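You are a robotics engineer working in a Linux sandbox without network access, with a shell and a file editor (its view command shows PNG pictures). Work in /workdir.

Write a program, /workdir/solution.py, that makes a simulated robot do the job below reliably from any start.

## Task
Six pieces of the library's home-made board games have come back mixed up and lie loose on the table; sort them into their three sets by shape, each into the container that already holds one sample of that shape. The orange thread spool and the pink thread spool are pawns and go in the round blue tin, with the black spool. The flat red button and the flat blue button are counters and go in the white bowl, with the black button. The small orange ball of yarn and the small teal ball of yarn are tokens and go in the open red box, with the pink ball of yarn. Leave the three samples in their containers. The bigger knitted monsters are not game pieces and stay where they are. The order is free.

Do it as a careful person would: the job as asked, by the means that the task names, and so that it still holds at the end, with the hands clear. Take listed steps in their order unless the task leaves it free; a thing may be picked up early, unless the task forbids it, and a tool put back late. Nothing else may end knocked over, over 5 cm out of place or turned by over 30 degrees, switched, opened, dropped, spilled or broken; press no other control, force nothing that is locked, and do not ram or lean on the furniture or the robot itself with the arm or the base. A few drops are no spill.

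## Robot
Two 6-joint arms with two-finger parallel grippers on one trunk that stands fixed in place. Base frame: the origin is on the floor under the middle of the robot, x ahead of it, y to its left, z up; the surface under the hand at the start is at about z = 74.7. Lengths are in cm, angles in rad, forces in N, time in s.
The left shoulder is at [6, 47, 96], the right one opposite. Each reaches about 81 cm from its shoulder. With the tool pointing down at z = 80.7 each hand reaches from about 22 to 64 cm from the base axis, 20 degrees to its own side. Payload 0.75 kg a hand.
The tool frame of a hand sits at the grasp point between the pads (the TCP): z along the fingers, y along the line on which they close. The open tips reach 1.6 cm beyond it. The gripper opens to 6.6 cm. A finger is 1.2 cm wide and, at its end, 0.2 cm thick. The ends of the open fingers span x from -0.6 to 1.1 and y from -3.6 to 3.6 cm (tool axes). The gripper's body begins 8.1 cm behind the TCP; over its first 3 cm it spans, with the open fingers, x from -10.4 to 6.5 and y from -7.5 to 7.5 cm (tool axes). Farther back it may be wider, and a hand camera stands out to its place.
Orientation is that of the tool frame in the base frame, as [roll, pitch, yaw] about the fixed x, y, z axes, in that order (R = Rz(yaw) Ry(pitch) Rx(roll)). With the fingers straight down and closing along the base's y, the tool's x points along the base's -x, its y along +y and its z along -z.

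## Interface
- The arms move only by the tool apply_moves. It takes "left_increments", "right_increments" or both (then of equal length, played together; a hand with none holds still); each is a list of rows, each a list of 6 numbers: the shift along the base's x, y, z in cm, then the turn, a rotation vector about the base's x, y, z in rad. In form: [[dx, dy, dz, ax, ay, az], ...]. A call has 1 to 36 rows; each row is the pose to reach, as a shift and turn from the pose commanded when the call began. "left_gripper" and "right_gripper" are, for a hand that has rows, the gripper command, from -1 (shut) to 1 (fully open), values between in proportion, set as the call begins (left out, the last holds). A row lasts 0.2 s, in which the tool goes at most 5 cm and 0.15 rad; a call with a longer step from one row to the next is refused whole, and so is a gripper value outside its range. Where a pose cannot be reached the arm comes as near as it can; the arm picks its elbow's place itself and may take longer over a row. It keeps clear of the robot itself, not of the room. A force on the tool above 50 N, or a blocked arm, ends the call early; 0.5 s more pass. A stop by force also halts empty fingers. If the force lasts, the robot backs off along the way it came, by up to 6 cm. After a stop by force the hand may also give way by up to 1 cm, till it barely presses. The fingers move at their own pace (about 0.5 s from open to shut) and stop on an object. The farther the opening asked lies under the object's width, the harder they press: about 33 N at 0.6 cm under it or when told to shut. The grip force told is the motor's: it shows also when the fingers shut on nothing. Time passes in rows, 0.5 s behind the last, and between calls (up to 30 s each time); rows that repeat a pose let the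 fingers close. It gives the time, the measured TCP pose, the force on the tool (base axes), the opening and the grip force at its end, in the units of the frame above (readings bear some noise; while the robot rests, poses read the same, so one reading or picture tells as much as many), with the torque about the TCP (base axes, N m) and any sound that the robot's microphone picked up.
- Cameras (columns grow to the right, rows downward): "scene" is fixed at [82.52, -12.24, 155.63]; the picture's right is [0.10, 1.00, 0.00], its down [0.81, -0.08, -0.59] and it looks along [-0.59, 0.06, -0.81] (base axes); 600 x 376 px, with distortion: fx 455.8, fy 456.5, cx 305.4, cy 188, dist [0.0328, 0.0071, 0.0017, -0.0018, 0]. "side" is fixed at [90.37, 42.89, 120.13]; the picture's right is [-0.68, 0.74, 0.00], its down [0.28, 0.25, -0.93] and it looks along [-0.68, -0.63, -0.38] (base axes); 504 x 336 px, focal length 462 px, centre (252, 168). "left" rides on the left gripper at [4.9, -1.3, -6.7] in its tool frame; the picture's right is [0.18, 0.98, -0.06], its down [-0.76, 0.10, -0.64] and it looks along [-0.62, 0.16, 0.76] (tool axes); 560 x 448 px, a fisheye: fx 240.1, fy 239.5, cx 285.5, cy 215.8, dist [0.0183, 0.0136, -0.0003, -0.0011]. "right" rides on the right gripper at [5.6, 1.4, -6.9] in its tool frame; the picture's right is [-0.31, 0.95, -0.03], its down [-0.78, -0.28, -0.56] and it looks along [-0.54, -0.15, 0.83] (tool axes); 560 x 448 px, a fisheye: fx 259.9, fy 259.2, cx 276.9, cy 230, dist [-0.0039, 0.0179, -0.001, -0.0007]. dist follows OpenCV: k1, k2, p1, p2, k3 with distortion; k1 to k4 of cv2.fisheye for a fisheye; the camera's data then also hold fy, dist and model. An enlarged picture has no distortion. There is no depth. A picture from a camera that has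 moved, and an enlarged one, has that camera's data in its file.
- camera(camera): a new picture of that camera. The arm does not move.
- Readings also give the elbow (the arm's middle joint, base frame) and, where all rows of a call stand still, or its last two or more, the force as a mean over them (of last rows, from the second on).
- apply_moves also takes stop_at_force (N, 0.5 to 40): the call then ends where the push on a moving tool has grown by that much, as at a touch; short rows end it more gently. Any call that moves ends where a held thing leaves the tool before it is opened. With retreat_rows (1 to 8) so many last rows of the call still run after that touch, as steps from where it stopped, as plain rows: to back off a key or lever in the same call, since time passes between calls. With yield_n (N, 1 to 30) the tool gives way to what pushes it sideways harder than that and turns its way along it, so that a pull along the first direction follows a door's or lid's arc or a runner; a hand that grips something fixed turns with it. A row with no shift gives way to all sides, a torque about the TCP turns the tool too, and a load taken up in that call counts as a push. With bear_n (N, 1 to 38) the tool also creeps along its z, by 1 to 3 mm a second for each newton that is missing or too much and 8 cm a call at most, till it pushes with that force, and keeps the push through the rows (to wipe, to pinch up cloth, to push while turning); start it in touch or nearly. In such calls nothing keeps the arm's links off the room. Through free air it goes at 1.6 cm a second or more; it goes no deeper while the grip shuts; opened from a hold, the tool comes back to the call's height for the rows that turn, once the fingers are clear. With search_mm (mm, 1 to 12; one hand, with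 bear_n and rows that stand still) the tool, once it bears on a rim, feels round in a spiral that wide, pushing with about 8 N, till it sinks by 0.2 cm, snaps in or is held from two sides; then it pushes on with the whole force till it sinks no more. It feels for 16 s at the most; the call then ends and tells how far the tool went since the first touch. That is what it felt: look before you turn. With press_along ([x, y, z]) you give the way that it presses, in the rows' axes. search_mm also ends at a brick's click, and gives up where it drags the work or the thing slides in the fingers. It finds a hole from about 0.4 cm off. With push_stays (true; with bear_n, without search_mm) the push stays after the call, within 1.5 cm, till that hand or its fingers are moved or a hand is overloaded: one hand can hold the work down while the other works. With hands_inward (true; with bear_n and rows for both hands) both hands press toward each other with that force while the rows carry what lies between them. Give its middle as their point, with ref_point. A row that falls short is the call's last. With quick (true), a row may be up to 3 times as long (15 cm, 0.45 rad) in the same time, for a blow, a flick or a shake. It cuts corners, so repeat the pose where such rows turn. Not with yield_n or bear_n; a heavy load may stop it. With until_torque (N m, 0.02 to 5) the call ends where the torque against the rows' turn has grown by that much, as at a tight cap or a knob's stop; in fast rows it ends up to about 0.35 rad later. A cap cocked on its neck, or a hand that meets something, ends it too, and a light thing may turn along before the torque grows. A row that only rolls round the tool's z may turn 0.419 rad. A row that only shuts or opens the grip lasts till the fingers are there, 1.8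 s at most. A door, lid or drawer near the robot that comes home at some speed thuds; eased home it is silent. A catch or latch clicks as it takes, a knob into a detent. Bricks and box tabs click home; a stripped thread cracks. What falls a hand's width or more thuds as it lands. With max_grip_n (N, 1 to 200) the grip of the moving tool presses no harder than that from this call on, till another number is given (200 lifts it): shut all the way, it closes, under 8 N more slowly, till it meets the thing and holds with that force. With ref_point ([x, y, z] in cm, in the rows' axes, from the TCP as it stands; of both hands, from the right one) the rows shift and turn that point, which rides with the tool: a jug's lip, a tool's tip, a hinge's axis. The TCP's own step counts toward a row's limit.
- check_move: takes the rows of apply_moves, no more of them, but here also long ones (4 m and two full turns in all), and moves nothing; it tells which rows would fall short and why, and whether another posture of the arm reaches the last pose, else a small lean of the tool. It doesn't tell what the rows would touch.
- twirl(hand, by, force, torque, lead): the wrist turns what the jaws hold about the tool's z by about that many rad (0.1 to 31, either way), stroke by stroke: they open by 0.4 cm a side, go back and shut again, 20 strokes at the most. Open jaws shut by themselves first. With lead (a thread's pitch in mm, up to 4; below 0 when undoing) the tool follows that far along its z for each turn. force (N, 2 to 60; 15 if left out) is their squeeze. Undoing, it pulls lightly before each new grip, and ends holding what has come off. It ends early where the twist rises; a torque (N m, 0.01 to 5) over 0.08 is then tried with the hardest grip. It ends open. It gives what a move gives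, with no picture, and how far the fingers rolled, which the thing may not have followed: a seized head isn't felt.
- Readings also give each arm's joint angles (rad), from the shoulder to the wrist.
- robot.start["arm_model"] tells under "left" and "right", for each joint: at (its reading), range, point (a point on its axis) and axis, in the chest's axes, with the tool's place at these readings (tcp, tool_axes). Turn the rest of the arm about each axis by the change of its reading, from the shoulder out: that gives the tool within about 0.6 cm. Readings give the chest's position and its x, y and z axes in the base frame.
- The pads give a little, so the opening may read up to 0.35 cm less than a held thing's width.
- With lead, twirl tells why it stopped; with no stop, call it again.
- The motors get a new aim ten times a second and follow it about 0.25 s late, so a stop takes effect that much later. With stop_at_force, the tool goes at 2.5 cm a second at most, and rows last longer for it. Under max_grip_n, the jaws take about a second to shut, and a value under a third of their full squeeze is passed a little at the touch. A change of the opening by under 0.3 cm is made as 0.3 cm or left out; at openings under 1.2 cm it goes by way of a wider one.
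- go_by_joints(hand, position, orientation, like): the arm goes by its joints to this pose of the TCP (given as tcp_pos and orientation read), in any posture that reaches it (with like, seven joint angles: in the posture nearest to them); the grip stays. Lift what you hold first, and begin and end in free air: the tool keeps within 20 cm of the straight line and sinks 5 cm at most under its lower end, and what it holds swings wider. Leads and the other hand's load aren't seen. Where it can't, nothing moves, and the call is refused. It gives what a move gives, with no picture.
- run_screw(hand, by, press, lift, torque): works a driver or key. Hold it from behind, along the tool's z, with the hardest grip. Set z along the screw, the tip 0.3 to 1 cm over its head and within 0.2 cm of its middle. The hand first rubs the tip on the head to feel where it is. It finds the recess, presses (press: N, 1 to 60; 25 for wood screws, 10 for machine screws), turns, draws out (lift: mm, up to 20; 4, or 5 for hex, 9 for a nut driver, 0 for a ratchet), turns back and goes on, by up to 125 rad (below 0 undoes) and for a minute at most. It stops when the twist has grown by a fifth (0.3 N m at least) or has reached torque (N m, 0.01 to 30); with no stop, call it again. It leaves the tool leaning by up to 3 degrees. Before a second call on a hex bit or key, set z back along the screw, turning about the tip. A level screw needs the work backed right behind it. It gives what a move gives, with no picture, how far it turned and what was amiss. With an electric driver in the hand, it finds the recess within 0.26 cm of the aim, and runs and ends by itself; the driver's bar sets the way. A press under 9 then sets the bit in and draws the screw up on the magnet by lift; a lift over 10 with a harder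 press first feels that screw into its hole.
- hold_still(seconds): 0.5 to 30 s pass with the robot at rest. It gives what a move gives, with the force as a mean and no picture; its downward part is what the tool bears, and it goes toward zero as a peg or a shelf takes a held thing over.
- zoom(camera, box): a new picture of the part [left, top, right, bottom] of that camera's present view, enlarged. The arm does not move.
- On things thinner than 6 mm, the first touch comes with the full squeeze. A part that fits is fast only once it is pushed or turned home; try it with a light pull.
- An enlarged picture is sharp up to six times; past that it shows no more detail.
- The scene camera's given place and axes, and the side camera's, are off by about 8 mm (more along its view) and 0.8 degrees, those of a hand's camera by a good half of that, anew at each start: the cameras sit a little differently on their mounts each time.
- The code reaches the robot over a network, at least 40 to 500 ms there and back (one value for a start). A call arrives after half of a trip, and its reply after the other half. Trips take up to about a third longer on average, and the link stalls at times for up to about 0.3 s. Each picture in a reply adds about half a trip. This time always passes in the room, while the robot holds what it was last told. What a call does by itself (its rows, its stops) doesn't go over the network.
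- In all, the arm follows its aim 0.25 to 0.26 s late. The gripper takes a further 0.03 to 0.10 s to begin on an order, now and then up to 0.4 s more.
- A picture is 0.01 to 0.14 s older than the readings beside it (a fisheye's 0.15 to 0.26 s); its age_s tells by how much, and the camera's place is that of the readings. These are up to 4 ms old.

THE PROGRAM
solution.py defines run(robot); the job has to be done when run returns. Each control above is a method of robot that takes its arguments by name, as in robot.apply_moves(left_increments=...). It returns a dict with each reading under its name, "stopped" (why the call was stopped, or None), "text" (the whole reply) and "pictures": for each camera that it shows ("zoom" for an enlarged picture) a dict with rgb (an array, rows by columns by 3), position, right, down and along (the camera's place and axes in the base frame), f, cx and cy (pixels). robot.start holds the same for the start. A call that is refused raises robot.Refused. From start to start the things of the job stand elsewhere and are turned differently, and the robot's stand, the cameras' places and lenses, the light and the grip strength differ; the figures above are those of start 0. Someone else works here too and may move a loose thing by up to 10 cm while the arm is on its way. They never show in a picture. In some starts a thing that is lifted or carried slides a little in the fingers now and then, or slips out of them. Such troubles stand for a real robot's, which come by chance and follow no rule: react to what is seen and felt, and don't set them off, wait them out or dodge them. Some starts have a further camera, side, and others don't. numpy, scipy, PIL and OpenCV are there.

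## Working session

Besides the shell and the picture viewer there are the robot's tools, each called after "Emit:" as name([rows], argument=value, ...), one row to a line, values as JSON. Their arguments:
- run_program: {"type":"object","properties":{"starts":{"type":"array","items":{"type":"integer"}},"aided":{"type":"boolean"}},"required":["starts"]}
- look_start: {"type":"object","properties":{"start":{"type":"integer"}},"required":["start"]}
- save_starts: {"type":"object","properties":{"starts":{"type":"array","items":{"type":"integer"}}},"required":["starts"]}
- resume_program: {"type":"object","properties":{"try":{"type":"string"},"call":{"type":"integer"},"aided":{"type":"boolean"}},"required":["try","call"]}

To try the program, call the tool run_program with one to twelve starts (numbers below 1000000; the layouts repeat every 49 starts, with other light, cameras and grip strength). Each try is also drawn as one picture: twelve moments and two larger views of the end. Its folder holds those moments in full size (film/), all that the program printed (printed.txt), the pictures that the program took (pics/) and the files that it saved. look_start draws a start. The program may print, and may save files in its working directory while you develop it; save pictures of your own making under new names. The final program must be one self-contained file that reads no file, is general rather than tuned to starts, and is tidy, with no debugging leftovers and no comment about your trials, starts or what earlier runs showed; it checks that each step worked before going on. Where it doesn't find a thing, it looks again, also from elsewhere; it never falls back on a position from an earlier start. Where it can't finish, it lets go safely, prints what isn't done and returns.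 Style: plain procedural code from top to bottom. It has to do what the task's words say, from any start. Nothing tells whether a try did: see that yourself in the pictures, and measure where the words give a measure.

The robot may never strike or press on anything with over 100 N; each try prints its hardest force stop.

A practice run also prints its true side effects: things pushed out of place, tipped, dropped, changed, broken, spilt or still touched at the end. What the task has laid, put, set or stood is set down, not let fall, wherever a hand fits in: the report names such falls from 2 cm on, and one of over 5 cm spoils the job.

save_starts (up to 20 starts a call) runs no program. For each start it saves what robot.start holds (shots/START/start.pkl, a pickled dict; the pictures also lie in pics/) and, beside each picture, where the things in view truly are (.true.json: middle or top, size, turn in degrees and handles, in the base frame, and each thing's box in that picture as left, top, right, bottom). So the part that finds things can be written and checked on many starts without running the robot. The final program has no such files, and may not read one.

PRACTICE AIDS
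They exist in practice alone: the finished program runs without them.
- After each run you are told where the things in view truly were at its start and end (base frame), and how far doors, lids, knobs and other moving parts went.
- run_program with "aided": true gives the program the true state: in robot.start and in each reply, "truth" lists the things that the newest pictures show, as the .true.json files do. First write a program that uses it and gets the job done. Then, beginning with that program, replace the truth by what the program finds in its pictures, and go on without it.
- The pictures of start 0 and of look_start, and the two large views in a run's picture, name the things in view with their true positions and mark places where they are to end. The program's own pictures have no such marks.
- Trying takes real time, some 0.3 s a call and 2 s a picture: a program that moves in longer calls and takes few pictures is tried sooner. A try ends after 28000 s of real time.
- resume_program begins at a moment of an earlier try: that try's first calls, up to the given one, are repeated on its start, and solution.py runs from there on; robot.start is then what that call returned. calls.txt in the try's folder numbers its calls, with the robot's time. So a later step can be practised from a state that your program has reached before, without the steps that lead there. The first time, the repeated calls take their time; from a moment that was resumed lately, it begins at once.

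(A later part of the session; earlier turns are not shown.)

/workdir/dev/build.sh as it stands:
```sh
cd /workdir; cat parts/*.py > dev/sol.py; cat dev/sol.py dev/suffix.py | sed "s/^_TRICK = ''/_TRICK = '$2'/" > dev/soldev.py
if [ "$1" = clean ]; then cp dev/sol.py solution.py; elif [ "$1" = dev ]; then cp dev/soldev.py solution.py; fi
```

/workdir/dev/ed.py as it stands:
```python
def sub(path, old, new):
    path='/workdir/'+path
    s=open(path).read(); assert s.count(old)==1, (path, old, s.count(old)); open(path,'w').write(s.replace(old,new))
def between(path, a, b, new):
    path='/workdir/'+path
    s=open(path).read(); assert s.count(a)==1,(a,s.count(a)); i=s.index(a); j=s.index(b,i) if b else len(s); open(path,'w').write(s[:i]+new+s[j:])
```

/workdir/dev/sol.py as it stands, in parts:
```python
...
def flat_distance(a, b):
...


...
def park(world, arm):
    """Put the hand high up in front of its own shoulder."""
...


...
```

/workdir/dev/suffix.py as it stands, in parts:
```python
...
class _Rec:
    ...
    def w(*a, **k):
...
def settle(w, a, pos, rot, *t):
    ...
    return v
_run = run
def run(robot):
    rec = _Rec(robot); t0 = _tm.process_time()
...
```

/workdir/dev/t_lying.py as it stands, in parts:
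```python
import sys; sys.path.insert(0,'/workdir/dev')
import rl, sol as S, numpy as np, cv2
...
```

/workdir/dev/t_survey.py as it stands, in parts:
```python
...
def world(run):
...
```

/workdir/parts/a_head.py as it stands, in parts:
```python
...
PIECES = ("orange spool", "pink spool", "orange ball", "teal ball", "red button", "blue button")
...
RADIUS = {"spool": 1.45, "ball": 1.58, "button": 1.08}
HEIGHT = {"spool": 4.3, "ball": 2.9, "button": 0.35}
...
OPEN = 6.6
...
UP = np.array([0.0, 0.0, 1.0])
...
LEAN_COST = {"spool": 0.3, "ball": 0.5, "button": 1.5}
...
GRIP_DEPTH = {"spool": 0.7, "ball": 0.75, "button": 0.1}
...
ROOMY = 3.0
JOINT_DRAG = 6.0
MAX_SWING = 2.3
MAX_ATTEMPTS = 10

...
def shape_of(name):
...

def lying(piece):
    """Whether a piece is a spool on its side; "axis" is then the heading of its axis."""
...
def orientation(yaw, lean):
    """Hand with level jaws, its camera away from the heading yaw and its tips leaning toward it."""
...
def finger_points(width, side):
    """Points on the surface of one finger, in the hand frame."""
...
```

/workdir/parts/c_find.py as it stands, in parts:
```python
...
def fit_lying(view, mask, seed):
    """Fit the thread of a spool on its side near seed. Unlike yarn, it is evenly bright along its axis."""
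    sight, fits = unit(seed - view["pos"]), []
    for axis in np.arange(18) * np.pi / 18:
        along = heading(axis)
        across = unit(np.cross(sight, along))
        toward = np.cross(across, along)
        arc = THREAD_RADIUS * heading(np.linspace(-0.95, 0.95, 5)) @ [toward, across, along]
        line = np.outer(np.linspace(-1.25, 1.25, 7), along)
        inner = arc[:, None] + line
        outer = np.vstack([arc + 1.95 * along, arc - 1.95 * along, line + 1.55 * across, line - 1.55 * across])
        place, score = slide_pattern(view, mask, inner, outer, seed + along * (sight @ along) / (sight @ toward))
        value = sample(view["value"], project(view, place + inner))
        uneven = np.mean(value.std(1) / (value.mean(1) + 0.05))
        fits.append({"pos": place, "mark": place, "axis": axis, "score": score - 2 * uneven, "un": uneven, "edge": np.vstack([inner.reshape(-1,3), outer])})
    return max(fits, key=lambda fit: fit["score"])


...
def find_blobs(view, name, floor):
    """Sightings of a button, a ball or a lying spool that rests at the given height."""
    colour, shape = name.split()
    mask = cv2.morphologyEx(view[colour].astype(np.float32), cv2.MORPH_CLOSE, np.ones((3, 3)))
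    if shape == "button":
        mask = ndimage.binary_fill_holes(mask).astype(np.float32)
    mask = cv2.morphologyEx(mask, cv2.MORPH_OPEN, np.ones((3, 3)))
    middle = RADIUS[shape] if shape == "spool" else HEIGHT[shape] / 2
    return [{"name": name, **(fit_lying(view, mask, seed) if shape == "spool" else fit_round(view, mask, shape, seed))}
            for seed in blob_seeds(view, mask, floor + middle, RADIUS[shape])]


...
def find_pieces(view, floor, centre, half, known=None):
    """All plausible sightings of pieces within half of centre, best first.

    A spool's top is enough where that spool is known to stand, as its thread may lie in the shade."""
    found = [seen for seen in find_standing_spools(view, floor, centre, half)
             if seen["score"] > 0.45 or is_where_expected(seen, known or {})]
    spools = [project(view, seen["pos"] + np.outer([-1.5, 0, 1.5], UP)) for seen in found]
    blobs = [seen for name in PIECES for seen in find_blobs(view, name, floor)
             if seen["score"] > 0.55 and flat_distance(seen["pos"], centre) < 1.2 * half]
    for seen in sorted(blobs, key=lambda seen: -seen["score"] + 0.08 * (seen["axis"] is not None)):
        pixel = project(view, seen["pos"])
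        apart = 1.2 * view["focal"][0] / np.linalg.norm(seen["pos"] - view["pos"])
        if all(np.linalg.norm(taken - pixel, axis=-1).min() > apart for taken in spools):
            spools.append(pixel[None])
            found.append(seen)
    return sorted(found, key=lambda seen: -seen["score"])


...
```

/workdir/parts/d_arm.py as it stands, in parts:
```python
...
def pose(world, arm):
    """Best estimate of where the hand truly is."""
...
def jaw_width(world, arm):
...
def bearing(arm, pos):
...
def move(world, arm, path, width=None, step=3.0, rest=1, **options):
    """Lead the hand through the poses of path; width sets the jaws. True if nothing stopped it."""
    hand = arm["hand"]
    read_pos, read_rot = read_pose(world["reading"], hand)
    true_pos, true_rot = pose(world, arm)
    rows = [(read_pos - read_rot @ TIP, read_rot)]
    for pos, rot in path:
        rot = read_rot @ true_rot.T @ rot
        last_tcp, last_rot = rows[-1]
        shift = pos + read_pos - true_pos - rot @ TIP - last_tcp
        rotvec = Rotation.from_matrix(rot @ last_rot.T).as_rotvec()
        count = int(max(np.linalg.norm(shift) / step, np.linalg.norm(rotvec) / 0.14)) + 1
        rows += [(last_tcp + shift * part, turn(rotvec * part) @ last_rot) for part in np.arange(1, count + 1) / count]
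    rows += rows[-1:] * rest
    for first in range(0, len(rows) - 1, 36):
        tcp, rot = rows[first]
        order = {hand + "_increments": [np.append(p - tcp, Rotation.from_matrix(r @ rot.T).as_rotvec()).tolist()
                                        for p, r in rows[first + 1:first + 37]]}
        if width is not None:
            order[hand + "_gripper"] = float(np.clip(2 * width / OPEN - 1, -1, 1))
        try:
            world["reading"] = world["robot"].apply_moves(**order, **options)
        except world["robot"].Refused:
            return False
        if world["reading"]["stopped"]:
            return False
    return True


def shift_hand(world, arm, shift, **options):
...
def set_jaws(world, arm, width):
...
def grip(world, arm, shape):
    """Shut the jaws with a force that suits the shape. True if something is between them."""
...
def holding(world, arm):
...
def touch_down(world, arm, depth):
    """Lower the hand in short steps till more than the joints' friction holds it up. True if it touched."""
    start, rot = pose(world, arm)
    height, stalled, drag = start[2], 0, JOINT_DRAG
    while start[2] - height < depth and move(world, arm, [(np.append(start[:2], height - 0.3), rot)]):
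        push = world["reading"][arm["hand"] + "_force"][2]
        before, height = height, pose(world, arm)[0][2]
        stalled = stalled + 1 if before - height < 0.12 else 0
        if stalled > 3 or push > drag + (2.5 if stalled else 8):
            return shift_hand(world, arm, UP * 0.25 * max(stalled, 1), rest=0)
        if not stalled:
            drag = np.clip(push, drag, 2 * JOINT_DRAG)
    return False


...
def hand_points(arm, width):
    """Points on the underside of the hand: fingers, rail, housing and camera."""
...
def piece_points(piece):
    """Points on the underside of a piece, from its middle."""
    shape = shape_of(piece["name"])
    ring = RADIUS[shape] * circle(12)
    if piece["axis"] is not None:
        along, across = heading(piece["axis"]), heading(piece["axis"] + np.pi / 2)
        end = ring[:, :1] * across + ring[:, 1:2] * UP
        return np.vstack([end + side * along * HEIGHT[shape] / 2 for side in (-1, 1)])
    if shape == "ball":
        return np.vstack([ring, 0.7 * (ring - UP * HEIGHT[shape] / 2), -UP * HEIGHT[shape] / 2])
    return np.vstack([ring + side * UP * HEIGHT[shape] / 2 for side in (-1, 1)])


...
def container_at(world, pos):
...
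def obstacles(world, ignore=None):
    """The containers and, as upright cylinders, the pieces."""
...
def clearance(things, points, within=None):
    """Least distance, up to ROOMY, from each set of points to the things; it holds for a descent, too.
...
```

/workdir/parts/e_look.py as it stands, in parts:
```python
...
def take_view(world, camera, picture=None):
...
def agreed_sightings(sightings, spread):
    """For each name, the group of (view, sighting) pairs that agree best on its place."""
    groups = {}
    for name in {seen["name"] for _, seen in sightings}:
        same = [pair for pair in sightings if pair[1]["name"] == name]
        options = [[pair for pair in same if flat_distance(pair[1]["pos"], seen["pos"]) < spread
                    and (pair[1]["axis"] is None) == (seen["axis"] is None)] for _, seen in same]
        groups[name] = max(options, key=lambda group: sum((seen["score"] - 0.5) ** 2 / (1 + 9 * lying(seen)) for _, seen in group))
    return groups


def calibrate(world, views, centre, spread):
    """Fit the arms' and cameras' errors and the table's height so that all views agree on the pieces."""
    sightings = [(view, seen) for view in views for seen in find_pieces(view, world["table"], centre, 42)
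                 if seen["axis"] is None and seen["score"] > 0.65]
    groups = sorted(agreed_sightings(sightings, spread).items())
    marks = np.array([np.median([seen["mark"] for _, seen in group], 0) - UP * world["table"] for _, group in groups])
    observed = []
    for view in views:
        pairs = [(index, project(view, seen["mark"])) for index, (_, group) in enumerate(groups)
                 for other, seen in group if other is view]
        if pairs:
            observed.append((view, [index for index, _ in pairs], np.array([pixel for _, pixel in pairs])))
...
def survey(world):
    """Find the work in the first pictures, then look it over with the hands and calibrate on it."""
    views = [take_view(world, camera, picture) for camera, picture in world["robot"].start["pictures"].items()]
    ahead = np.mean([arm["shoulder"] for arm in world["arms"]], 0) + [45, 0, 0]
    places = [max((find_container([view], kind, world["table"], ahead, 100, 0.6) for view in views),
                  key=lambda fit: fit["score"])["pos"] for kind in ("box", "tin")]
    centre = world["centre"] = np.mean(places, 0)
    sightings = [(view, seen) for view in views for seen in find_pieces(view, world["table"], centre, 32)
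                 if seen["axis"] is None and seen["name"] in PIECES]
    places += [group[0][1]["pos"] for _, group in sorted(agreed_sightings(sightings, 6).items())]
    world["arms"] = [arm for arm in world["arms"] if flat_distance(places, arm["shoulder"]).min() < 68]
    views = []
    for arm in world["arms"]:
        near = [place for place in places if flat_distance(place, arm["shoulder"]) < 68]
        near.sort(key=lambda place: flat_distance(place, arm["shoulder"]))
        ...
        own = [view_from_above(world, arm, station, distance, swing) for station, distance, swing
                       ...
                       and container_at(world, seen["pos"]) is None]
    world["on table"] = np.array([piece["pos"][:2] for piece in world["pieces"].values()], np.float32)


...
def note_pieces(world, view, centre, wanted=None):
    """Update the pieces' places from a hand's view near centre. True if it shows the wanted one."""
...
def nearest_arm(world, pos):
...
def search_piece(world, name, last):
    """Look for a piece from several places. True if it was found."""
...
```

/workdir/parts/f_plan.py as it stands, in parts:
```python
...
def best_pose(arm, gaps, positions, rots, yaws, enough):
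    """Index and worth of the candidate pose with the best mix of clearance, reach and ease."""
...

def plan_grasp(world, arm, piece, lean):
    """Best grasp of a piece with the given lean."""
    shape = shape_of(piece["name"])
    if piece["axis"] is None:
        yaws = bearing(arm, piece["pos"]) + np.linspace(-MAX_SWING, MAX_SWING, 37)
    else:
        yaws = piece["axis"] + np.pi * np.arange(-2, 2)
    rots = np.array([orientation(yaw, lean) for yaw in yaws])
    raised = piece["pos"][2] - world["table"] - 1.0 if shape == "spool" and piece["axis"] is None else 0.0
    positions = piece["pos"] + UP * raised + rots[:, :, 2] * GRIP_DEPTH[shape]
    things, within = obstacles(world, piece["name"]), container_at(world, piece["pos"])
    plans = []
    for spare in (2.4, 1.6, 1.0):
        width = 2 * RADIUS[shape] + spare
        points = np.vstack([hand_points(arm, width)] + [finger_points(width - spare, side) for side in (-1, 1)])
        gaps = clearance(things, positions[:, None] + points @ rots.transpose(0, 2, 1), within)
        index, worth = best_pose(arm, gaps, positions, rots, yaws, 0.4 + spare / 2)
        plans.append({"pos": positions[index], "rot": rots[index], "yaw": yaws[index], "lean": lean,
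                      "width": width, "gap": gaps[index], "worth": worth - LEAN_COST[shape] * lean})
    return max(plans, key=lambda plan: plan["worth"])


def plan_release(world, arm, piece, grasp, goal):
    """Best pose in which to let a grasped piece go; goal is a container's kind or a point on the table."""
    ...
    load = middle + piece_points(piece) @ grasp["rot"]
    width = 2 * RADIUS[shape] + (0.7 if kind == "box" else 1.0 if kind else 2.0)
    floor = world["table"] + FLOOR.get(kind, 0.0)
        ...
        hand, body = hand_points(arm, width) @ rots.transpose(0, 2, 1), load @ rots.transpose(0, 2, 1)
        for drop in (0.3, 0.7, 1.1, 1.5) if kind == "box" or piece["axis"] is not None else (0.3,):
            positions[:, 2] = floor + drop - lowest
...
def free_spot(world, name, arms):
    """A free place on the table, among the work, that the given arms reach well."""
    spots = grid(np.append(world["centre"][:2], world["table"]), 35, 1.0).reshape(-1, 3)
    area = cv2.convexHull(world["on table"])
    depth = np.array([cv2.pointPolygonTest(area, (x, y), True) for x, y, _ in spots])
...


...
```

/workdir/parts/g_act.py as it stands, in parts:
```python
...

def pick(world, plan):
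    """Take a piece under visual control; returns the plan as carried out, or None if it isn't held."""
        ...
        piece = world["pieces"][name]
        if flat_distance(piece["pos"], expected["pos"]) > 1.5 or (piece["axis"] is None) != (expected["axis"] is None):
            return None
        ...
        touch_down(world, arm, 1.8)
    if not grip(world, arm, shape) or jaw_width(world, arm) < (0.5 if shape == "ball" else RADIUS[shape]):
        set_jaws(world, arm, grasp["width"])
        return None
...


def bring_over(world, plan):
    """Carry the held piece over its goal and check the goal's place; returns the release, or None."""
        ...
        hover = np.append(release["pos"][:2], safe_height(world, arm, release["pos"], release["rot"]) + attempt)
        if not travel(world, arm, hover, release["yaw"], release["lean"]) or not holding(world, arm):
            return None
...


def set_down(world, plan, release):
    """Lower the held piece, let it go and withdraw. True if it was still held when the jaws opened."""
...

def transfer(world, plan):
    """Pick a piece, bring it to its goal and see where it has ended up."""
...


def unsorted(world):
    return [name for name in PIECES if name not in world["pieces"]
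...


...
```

View /tmp/m.png

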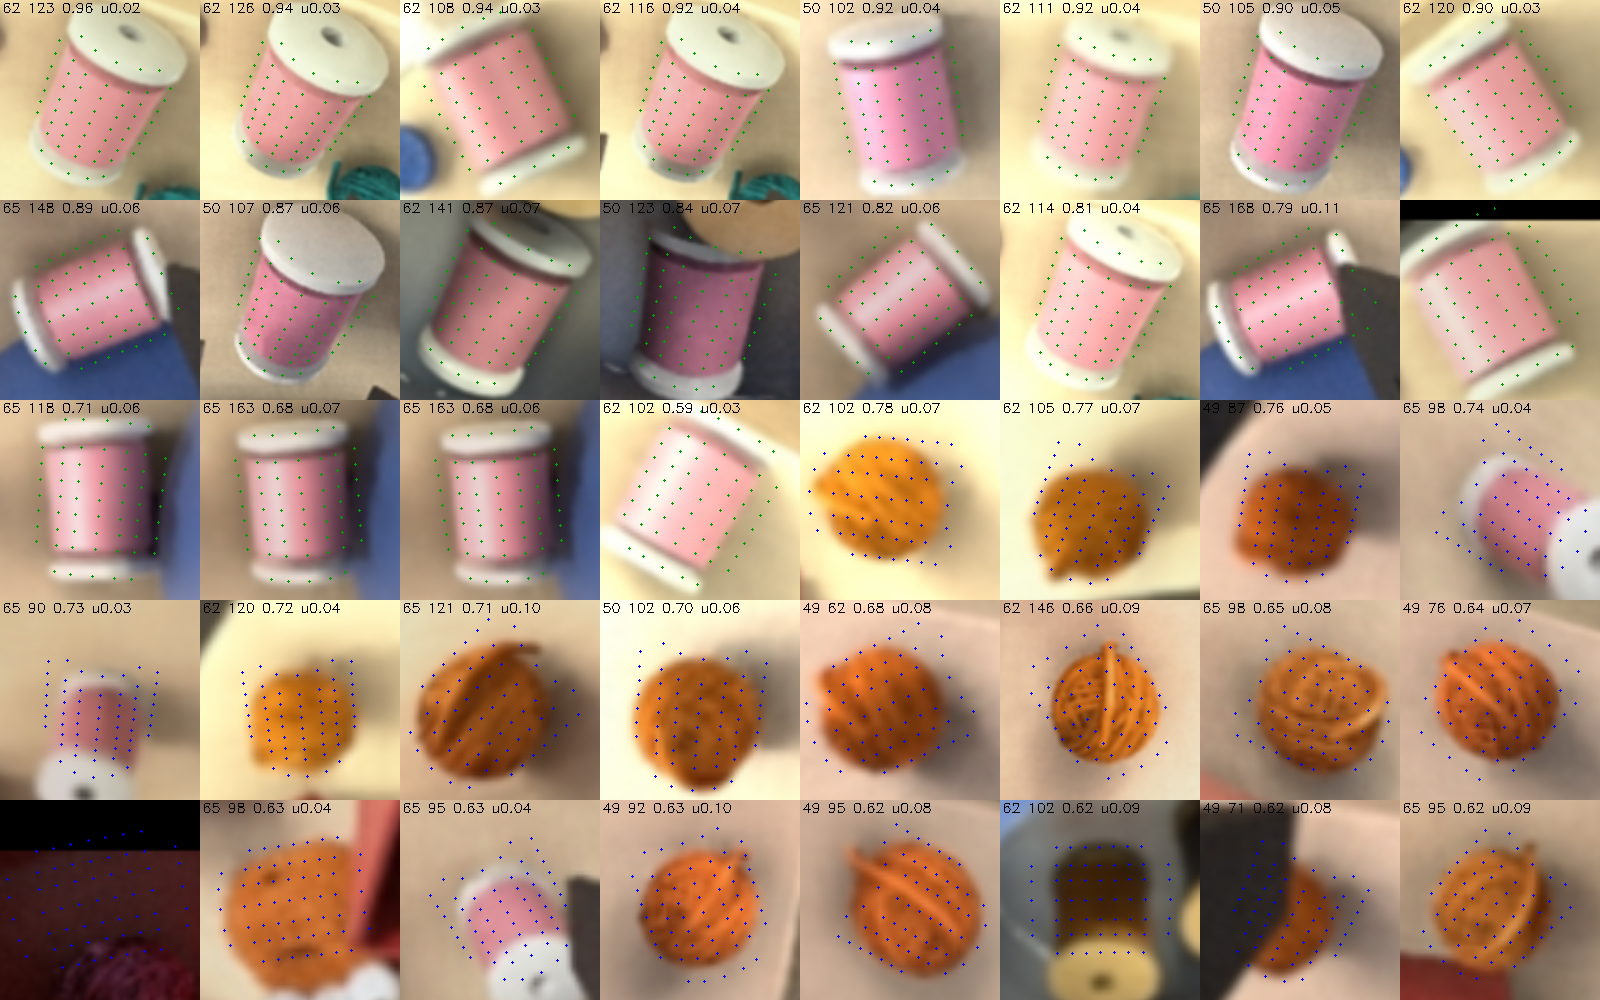

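```bash
cd /workdir && cat > /tmp/e.py <<'E'
import sys; sys.path.insert(0,'/workdir/dev')
from ed import *
sub('parts/c_find.py',', "un": uneven, "edge": np.vstack([inner.reshape(-1,3), outer])','')
sub('parts/c_find.py','''    mask = cv2.morphologyEx(view[colour].astype(np.float32), cv2.MORPH_CLOSE, np.ones((3, 3)))
''','''    glint = 7 if shape == "spool" else 3
    mask = cv2.morphologyEx(view[colour].astype(np.float32), cv2.MORPH_CLOSE, np.ones((glint, glint)))
''')
sub('parts/c_find.py','0.08 * (seen["axis"] is not None)','0.05 * lying(seen)')
# arms
sub('parts/d_arm.py','''True if nothing stopped it."""
    hand = arm["hand"]''','''False if it was stopped or lost its load."""
    hand = arm["hand"]''')
sub('parts/d_arm.py','''        if world["reading"]["stopped"]:
''','''        if world["reading"]["stopped"] or (arm["load"] is not None and not holding(world, arm)):
''')
sub('parts/d_arm.py','''            return shift_hand(world, arm, UP * 0.25 * max(stalled, 1), rest=0)
''','''            return shift_hand(world, arm, UP * np.clip((push - 3) / ARM_STIFFNESS, 0.25 * stalled, 1.0), rest=0)
''')
sub('parts/d_arm.py','''    """Lower the hand in short steps till more than the joints' friction holds it up. True if it touched."""''',
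'''    """Lower the hand till more than the joints' friction holds it up, and ease off. True if it touched."""''')
sub('parts/a_head.py','JOINT_DRAG = 6.0\n','JOINT_DRAG = 6.0\nARM_STIFFNESS = 20.0\n')
sub('parts/d_arm.py','    if piece["axis"] is not None:\n','    if lying(piece):\n')
# planning
between('parts/f_plan.py','def plan_grasp(','def plan_release(','''def plan_grasp(world, arm, piece, lean):
    """Best grasp of a piece with the given lean; "span" is the piece's width between the jaws."""
    shape = shape_of(piece["name"])
    ways = [(2 * RADIUS[shape], bearing(arm, piece["pos"]) + np.linspace(-MAX_SWING, MAX_SWING, 37))]
    if lying(piece):
        lengthwise = piece["axis"] + np.pi * np.arange(-2, 2)
        ways = [(2 * RADIUS[shape], lengthwise), (HEIGHT[shape], lengthwise + np.pi / 2)]
    raised = piece["pos"][2] - world["table"] - 1.0 if shape == "spool" and not lying(piece) else 0.0
    things, within = obstacles(world, piece["name"]), container_at(world, piece["pos"])
    plans = []
    for span, yaws in ways:
        rots = np.array([orientation(yaw, lean) for yaw in yaws])
        positions = piece["pos"] + UP * raised + rots[:, :, 2] * GRIP_DEPTH[shape]
        for width in np.minimum(span + np.array([2.4, 1.6, 1.0]), OPEN):
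            points = np.vstack([hand_points(arm, width)] + [finger_points(span, side) for side in (-1, 1)])
            gaps = clearance(things, positions[:, None] + points @ rots.transpose(0, 2, 1), within)
            index, worth = best_pose(arm, gaps, positions, rots, yaws, 0.4 + (width - span) / 2)
            plans.append({"pos": positions[index], "rot": rots[index], "yaw": yaws[index], "lean": lean, "span": span,
                          "width": width, "gap": gaps[index], "worth": worth - LEAN_COST[shape] * lean})
    return max(plans, key=lambda plan: plan["worth"])


''')
sub('parts/f_plan.py','width = 2 * RADIUS[shape] + (0.7','width = grasp["span"] + (0.7')
sub('parts/f_plan.py','or piece["axis"] is not None else','or lying(piece) else')
# looking
sub('parts/e_look.py','''                    and (pair[1]["axis"] is None) == (seen["axis"] is None)] for _, seen in same]
        groups[name] = max(options, key=lambda group: sum((seen["score"] - 0.5) ** 2 / (1 + 9 * lying(seen)) for _, seen in group))
''','''                    and lying(pair[1]) == lying(seen)] for _, seen in same]
        support = [sum((seen["score"] - 0.5) ** 2 / (1 + 9 * lying(seen)) for _, seen in group) for group in options]
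        groups[name] = options[np.argmax(support)]
''')
sub('parts/e_look.py','if seen["axis"] is None and seen["score"] > 0.65]','if not lying(seen) and seen["score"] > 0.65]')
sub('parts/e_look.py','if seen["axis"] is None and seen["name"] in PIECES]','if not lying(seen) and seen["name"] in PIECES]')
# acting
sub('parts/g_act.py','(piece["axis"] is None) != (expected["axis"] is None)','lying(piece) != lying(expected)')
sub('parts/g_act.py','''def pick(world, plan):''','''def close_on(world, arm, shape, span):
    """Grip a piece, easing the fingertips off the table if they drag on it. True if the jaws' width fits."""
    for _ in range(4):
        grip(world, arm, shape)
        if jaw_width(world, arm) < 1.2 * span:
            return jaw_width(world, arm) > (0.28 if shape == "ball" else 0.6) * span
        shift_hand(world, arm, 0.25 * UP, rest=0)
    return False


def pick(world, plan):''')
sub('parts/g_act.py','''    if not grip(world, arm, shape) or jaw_width(world, arm) < (0.5 if shape == "ball" else RADIUS[shape]):
''','''    if not close_on(world, arm, shape, grasp["span"]):
''')
sub('parts/g_act.py',''', release["lean"]) or not holding(world, arm):''',''', release["lean"]):''')
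between('parts/g_act.py','def transfer(world, plan):','def unsorted(','''def deliver(world, plan):
    """Set the held piece down at its goal, or else on the table; returns its place, or None if that isn't known."""
    arm, name = plan["arm"], plan["name"]
    for goal in (plan["goal"], plan["goal"], free_spot(world, name, [arm]), plan["piece"]["pos"]):
        release = bring_over(world, {**plan, "goal": goal})
        if release and set_down(world, plan, release):
            return release["pos"] + release["rot"] @ release["middle"] - UP * release["drop"]
        if not grip(world, arm, shape_of(name)):
            print(f"The {name} slipped from the fingers.")
            return None
    print(f"The {name} can't be brought to a chosen place; it is set down where the hand is.")
    touch_down(world, arm, pose(world, arm)[0][2] - world["table"])
    set_jaws(world, arm, plan["grasp"]["width"])
    return None


def transfer(world, plan):
    """Pick a piece, bring it to its goal and see where it has ended up."""
    plan = pick(world, plan)
    if plan is None:
        return
    arm, name = plan["arm"], plan["name"]
    place = deliver(world, plan)
    world["held"] = arm["load"] = None
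    if place is None:
        search_piece(world, name, pose(world, arm)[0])
        return
    world["pieces"][name] = {**plan["piece"], "pos": place}
    if container_at(world, place) is None:
        world["relayed"].add(name)
    set_jaws(world, arm, OPEN)
    if not note_pieces(world, take_view(world, arm["hand"]), place, name) and not search_piece(world, name, place):
        print(f"The {name} was set down, but no picture confirms where it lies.")


''')
E
python3 /tmp/e.py && grep -n '"axis"\]' parts/*.py
```

```text
parts/a_head.py:89:    return piece["axis"] is not None
parts/d_arm.py:14:    return {"hand": hand, "axes": np.array(model["axis"]), "points": points, "angles": np.array(model["at"]),
parts/d_arm.py:168:        along, across = heading(piece["axis"]), heading(piece["axis"] + np.pi / 2)
parts/f_plan.py:18:        lengthwise = piece["axis"] + np.pi * np.arange(-2, 2)
```

```bash
cd /workdir && cat > /tmp/e.py <<'E'
import sys; sys.path.insert(0,'/workdir/dev')
from ed import *
sub('dev/suffix.py','''_run = run
''','''_sort = sort_pieces
def sort_pieces(w):
    if 'topple' in _TRICK:
        for name in PIECES[:2]:
            p = dict(w['pieces'][name]); a = nearest_arm(w, p['pos'])
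            g = plan_grasp(w, a, p, 0.48)
            if pick(w, {'arm': a, 'name': name, 'grasp': g, 'release': {'load': None}}):
                shift_hand(w, a, 2.5 * UP)
                settle(w, a, g['pos'] + 0.5 * UP, orientation(g['yaw'], -0.36))
                set_jaws(w, a, 5.0); shift_hand(w, a, 7 * UP); print('TOPPLED', name)
            w['held'] = None; w['pieces'][name] = p
    if 'resurvey' in _TRICK:
        for a in w['arms']: park(w, a)
        w['pieces'].clear(); w['containers'].clear(); survey(w)
    _sort(w)
if 'ends' in _TRICK:
    _bp = best_pose; _pg = plan_grasp
    def plan_grasp(w, a, p, lean):
        global best_pose
        def best_pose(arm, gaps, pos, rots, yaws, enough):
            i, v = _bp(arm, gaps, pos, rots, yaws, enough)
            return i, v - 1.5 * (lying(p) and abs(np.sin(yaws[0] - p['axis'])) < 0.5)
        r = _pg(w, a, p, lean); best_pose = _bp
        return r
_run = run
''')
# survey robustness
sub('parts/e_look.py','''    world["arms"] = [arm for arm in world["arms"] if flat_distance(places, arm["shoulder"]).min() < 68]
''','''    limit = max(68, flat_distance(places, nearest_arm(world, centre)["shoulder"]).min() + 1)
    world["arms"] = [arm for arm in world["arms"] if flat_distance(places, arm["shoulder"]).min() < limit]
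''')
sub('parts/e_look.py','''flat_distance(place, arm["shoulder"]) < 68]''','''flat_distance(place, arm["shoulder"]) < limit]''')
sub('parts/e_look.py','''np.array([piece["pos"][:2] for piece in world["pieces"].values()], np.float32)''','''[centre] + [piece["pos"] for piece in world["pieces"].values()]''')
sub('parts/f_plan.py','''cv2.convexHull(world["on table"])''','''cv2.convexHull(np.float32([place[:2] for place in world["on table"]]))''')
E
python3 /tmp/e.py && sh dev/build.sh dev "topple ends" && python3 -c "import solution"
```

```text
(no output)
```

Emit:
run_program(starts=[65,51,52,53], aided=true)

```text
start 65: the program ran to its end; ended at 420 s after 279 calls; force stops 1, the hardest at 50 N; side effects: none; picture: runs/011_start65/film.png
truly, at the start (base frame, cm): thread spool middle [29.8, 25.3, 76.3], turned 159.0 degrees; biscuit tin middle [44.6, 23.7, 77.6], turned -84.0 degrees; thread spool middle [34.9, -0.3, 76.3], turned 132.0 degrees; button middle [31.3, -15.6, 74.5], turned 160.0 degrees; bead bowl middle [48.5, 6.1, 76.5], turned -84.0 degrees; button middle [28.7, 9.4, 74.5], turned 94.0 degrees; yarn oddment middle [38.1, -6.6, 75.8]; gift box middle [48.3, -11.1, 79.2], turned -84.0 degrees; yarn oddment middle [37.6, 9.5, 75.8]; yarn oddment middle [48.3, -11.1, 76.0]; thread spool middle [44.6, 23.7, 76.6], turned -84.0 degrees; button middle [48.5, 6.1, 75.3], turned -84.0 degrees; eyeless monster topper middle [59.1, -22.6, 75.9], turned -68.0 degrees
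truly, at the end (base frame, cm): thread spool middle [45.4, 21.4, 76.0], turned 106.0 degrees; biscuit tin middle [44.6, 23.7, 77.6], turned -84.0 degrees; thread spool middle [44.5, 26.9, 76.0], turned -86.0 degrees; button middle [48.9, 6.0, 75.6], turned 147.0 degrees; bead bowl middle [48.5, 5.9, 76.5], turned -85.0 degrees; button middle [48.8, 6.0, 76.0], turned 109.0 degrees; yarn oddment middle [51.5, -10.9, 76.0]; gift box middle [48.3, -11.1, 79.2], turned -84.0 degrees; yarn oddment middle [47.9, -7.9, 76.1]; counter reset button middle [51.8, 59.1, 90.6], slid to -0.0 (shut 0.0, open 0.4); knitting mill crank middle [60.4, 50.7, 91.1], turned to 0.0 degrees (shut 0.0, open 360.0); needle ring middle [59.2, 62.0, 89.5], turned to 0.0 degrees (shut 0.0, open 360.0); knitted eye middle [54.4, -48.9, 75.8], turned -57.0 degrees; knitted eye middle [56.7, -52.5, 75.7], turned -7.0 degrees; knitted eye middle [57.8, -46.8, 75.8], turned 93.0 degrees; thread spool middle [44.6, 23.7, 76.6], turned -84.0 degrees
truly, parts that move: counter reset button slides from 0 (shut) to 4 (open) mm: -0 at the start, -0 to -0 on the way, -0 at the end; knitting mill crank turns from 0 (shut) to 360 (open) degrees: 0 at the start, 0 to 0 on the way, 0 at the end; needle ring turns from 0 (shut) to 360 (open) degrees: 0 at the start, 0 to 0 on the way, 0 at the end; row counter button slides from 0 (shut) to 4 (open) mm: -0 at the start, -0 to -0 on the way, -0 at the end

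start 51: the program ran to its end; ended at 440 s after 276 calls; force stops 0; side effects: none; picture: runs/011_start51/film.png
truly, at the start (base frame, cm): thread spool middle [36.6, 6.2, 76.4], turned 149.0 degrees; biscuit tin middle [51.8, 9.3, 77.6], turned -96.0 degrees; thread spool middle [37.9, -1.6, 76.4], turned 38.0 degrees; button middle [32.9, -31.7, 74.5], turned -18.0 degrees; bead bowl middle [51.9, -8.8, 76.5], turned -96.0 degrees; button middle [36.5, 3.1, 74.5], turned 84.0 degrees; yarn oddment middle [38.5, -22.0, 75.8]; gift box middle [48.2, -25.5, 78.9], turned -96.0 degrees; yarn oddment middle [37.7, -8.9, 75.8]; thread spool middle [51.8, 9.3, 76.7], turned -96.0 degrees; yarn oddment middle [48.2, -25.5, 76.0]; button middle [51.9, -8.8, 75.3], turned -96.0 degrees
truly, at the end (base frame, cm): thread spool middle [54.1, 6.8, 76.1], turned 131.0 degrees; biscuit tin middle [51.4, 9.6, 77.6], turned -97.0 degrees; thread spool middle [50.2, 14.1, 76.1], turned -87.0 degrees; button middle [51.9, -8.7, 75.6], turned -2.0 degrees; bead bowl middle [51.9, -8.8, 76.5], turned -96.0 degrees; button middle [51.8, -9.0, 76.0], turned 16.0 degrees; yarn oddment middle [51.6, -26.0, 76.0]; gift box middle [48.2, -25.5, 78.9], turned -96.0 degrees; yarn oddment middle [48.5, -21.6, 76.0]; eyeless monster topper middle [55.7, -38.5, 75.9], turned -54.0 degrees; knitted square middle [57.5, -53.0, 74.6], its own corners [[54.1, -47.3, 74.8], [53.7, -57.4, 74.6], [60.6, -58.6, 74.6], [60.9, -48.6, 74.6]], 100% lying open; yarn oddment middle [48.2, -25.5, 76.0]; knitted eye middle [54.7, -62.7, 75.6], turned -96.0 degrees; knitted eye middle [54.3, -66.8, 75.8], turned -46.0 degrees; knitted eye middle [58.9, -63.2, 75.8], turned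 54.0 degrees; eye tray middle [56.4, -67.1, 75.0], turned -96.0 degrees
truly, parts that move: needle ring turns from 0 (shut) to 360 (open) degrees: 0 at the start, 0 to 0 on the way, 0 at the end; knitting mill crank turns from 0 (shut) to 360 (open) degrees: 0 at the start, 0 to 0 on the way, 0 at the end; counter reset button slides from 0 (shut) to 4 (open) mm: -0 at the start, -0 to -0 on the way, -0 at the end; row counter button slides from 0 (shut) to 4 (open) mm: -0 at the start, -0 to -0 on the way, -0 at the end

start 52: the program ran to its end; ended at 829 s after 409 calls; force stops 0; side effects: none; picture: runs/011_start52/film.png
truly, at the start (base frame, cm): thread spool middle [30.6, 23.9, 76.1], turned 115.0 degrees; biscuit tin middle [45.7, 22.8, 77.3], turned -85.0 degrees; thread spool middle [38.4, -8.7, 76.1], turned 102.0 degrees; button middle [35.1, -13.4, 74.3], turned -179.0 degrees; bead bowl middle [49.3, 5.0, 76.2], turned -85.0 degrees; button middle [31.4, 11.2, 74.3], turned 176.0 degrees; yarn oddment middle [30.5, 5.6, 75.5]; gift box middle [48.8, -12.1, 78.7], turned -85.0 degrees; yarn oddment middle [33.4, 16.6, 75.5]; thread spool middle [45.7, 22.8, 76.4], turned -85.0 degrees; yarn oddment middle [48.8, -12.1, 75.7]; button middle [49.3, 5.0, 75.0], turned -85.0 degrees; three-eyed monster topper middle [60.4, -9.6, 76.2], turned -78.0 degrees
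truly, at the end (base frame, cm): thread spool middle [48.4, 22.6, 75.8], turned 179.0 degrees; biscuit tin middle [45.7, 22.7, 77.3], turned -85.0 degrees; thread spool middle [43.0, 20.3, 75.8], turned 41.0 degrees; button middle [49.5, 5.4, 75.4], turned -167.0 degrees; bead bowl middle [49.3, 5.0, 76.2], turned -85.0 degrees; button middle [49.3, 5.0, 75.7], turned -138.0 degrees; yarn oddment middle [55.7, -10.2, 75.9]; gift box middle [51.5, -12.3, 78.7], turned -87.0 degrees; yarn oddment middle [51.2, -8.4, 75.7]; knitted eye middle [58.9, -48.2, 75.4], turned -77.0 degrees; thread spool middle [45.7, 22.7, 76.4], turned -85.0 degrees; knitted eye middle [59.8, -52.2, 75.5], turned -27.0 degrees; knitted eye middle [60.8, -56.2, 75.5], turned 23.0 degrees; knitted eye middle [62.6, -47.4, 75.4], turned 73.0 degrees; eye tray middle [61.7, -51.8, 74.8], turned -77.0 degrees; knitted eye middle [63.5, -51.4, 75.5], turned 123.0 degrees
truly, parts that move: needle ring turns from 0 (shut) to 360 (open) degrees: 0 at the start, 0 to 0 on the way, 0 at the end; knitting mill crank turns from 0 (shut) to 360 (open) degrees: 0 at the start, 0 to 0 on the way, 0 at the end; row counter button slides from 0 (shut) to 4 (open) mm: -0 at the start, -0 to -0 on the way, -0 at the end; counter reset button slides from 0 (shut) to 4 (open) mm: -0 at the start, -0 to -0 on the way, -0 at the end

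start 53: the program ran to its end; ended at 391 s after 237 calls; force stops 0; side effects: none; picture: runs/011_start53/film.png
truly, at the start (base frame, cm): thread spool middle [57.1, -34.9, 78.0], turned -4.0 degrees; biscuit tin middle [63.8, -52.8, 79.0], turned -130.0 degrees; thread spool middle [38.8, -57.9, 78.0], turned 155.0 degrees; button middle [27.8, -73.7, 76.0], turned 170.0 degrees; bead bowl middle [53.9, -67.9, 78.0], turned -130.0 degrees; button middle [48.0, -52.4, 76.0], turned 67.0 degrees; yarn oddment middle [42.0, -65.8, 77.3]; gift box middle [41.5, -79.7, 80.6], turned -130.0 degrees; yarn oddment middle [48.0, -60.8, 77.3]; thread spool middle [63.8, -52.8, 78.3], turned -130.0 degrees
truly, at the end (base frame, cm): thread spool middle [67.1, -52.7, 77.4], turned 0.0 degrees; biscuit tin middle [63.8, -52.8, 79.0], turned -130.0 degrees; thread spool middle [61.7, -52.3, 77.4], turned -176.0 degrees; bead bowl middle [53.9, -67.9, 78.0], turned -130.0 degrees; button middle [53.7, -68.0, 77.5], turned 45.0 degrees; yarn oddment middle [44.5, -82.3, 77.5]; gift box middle [41.5, -79.7, 80.6], turned -130.0 degrees; yarn oddment middle [38.4, -82.6, 77.5]; thread spool middle [63.8, -52.8, 78.3], turned -130.0 degrees; yarn oddment middle [41.5, -79.7, 77.5]
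truly, parts that move: row counter button slides from 0 (shut) to 4 (open) mm: -0 at the start, -0 to -0 on the way, -0 at the end; counter reset button slides from 0 (shut) to 4 (open) mm: -0 at the start, -0 to -0 on the way, -0 at the end; knitting mill crank turns from 0 (shut) to 360 (open) degrees: 0 at the start, 0 to 0 on the way, 0 at the end; needle ring turns from 0 (shut) to 360 (open) degrees: 0 at the start, 0 to 0 on the way, 0 at the end
```

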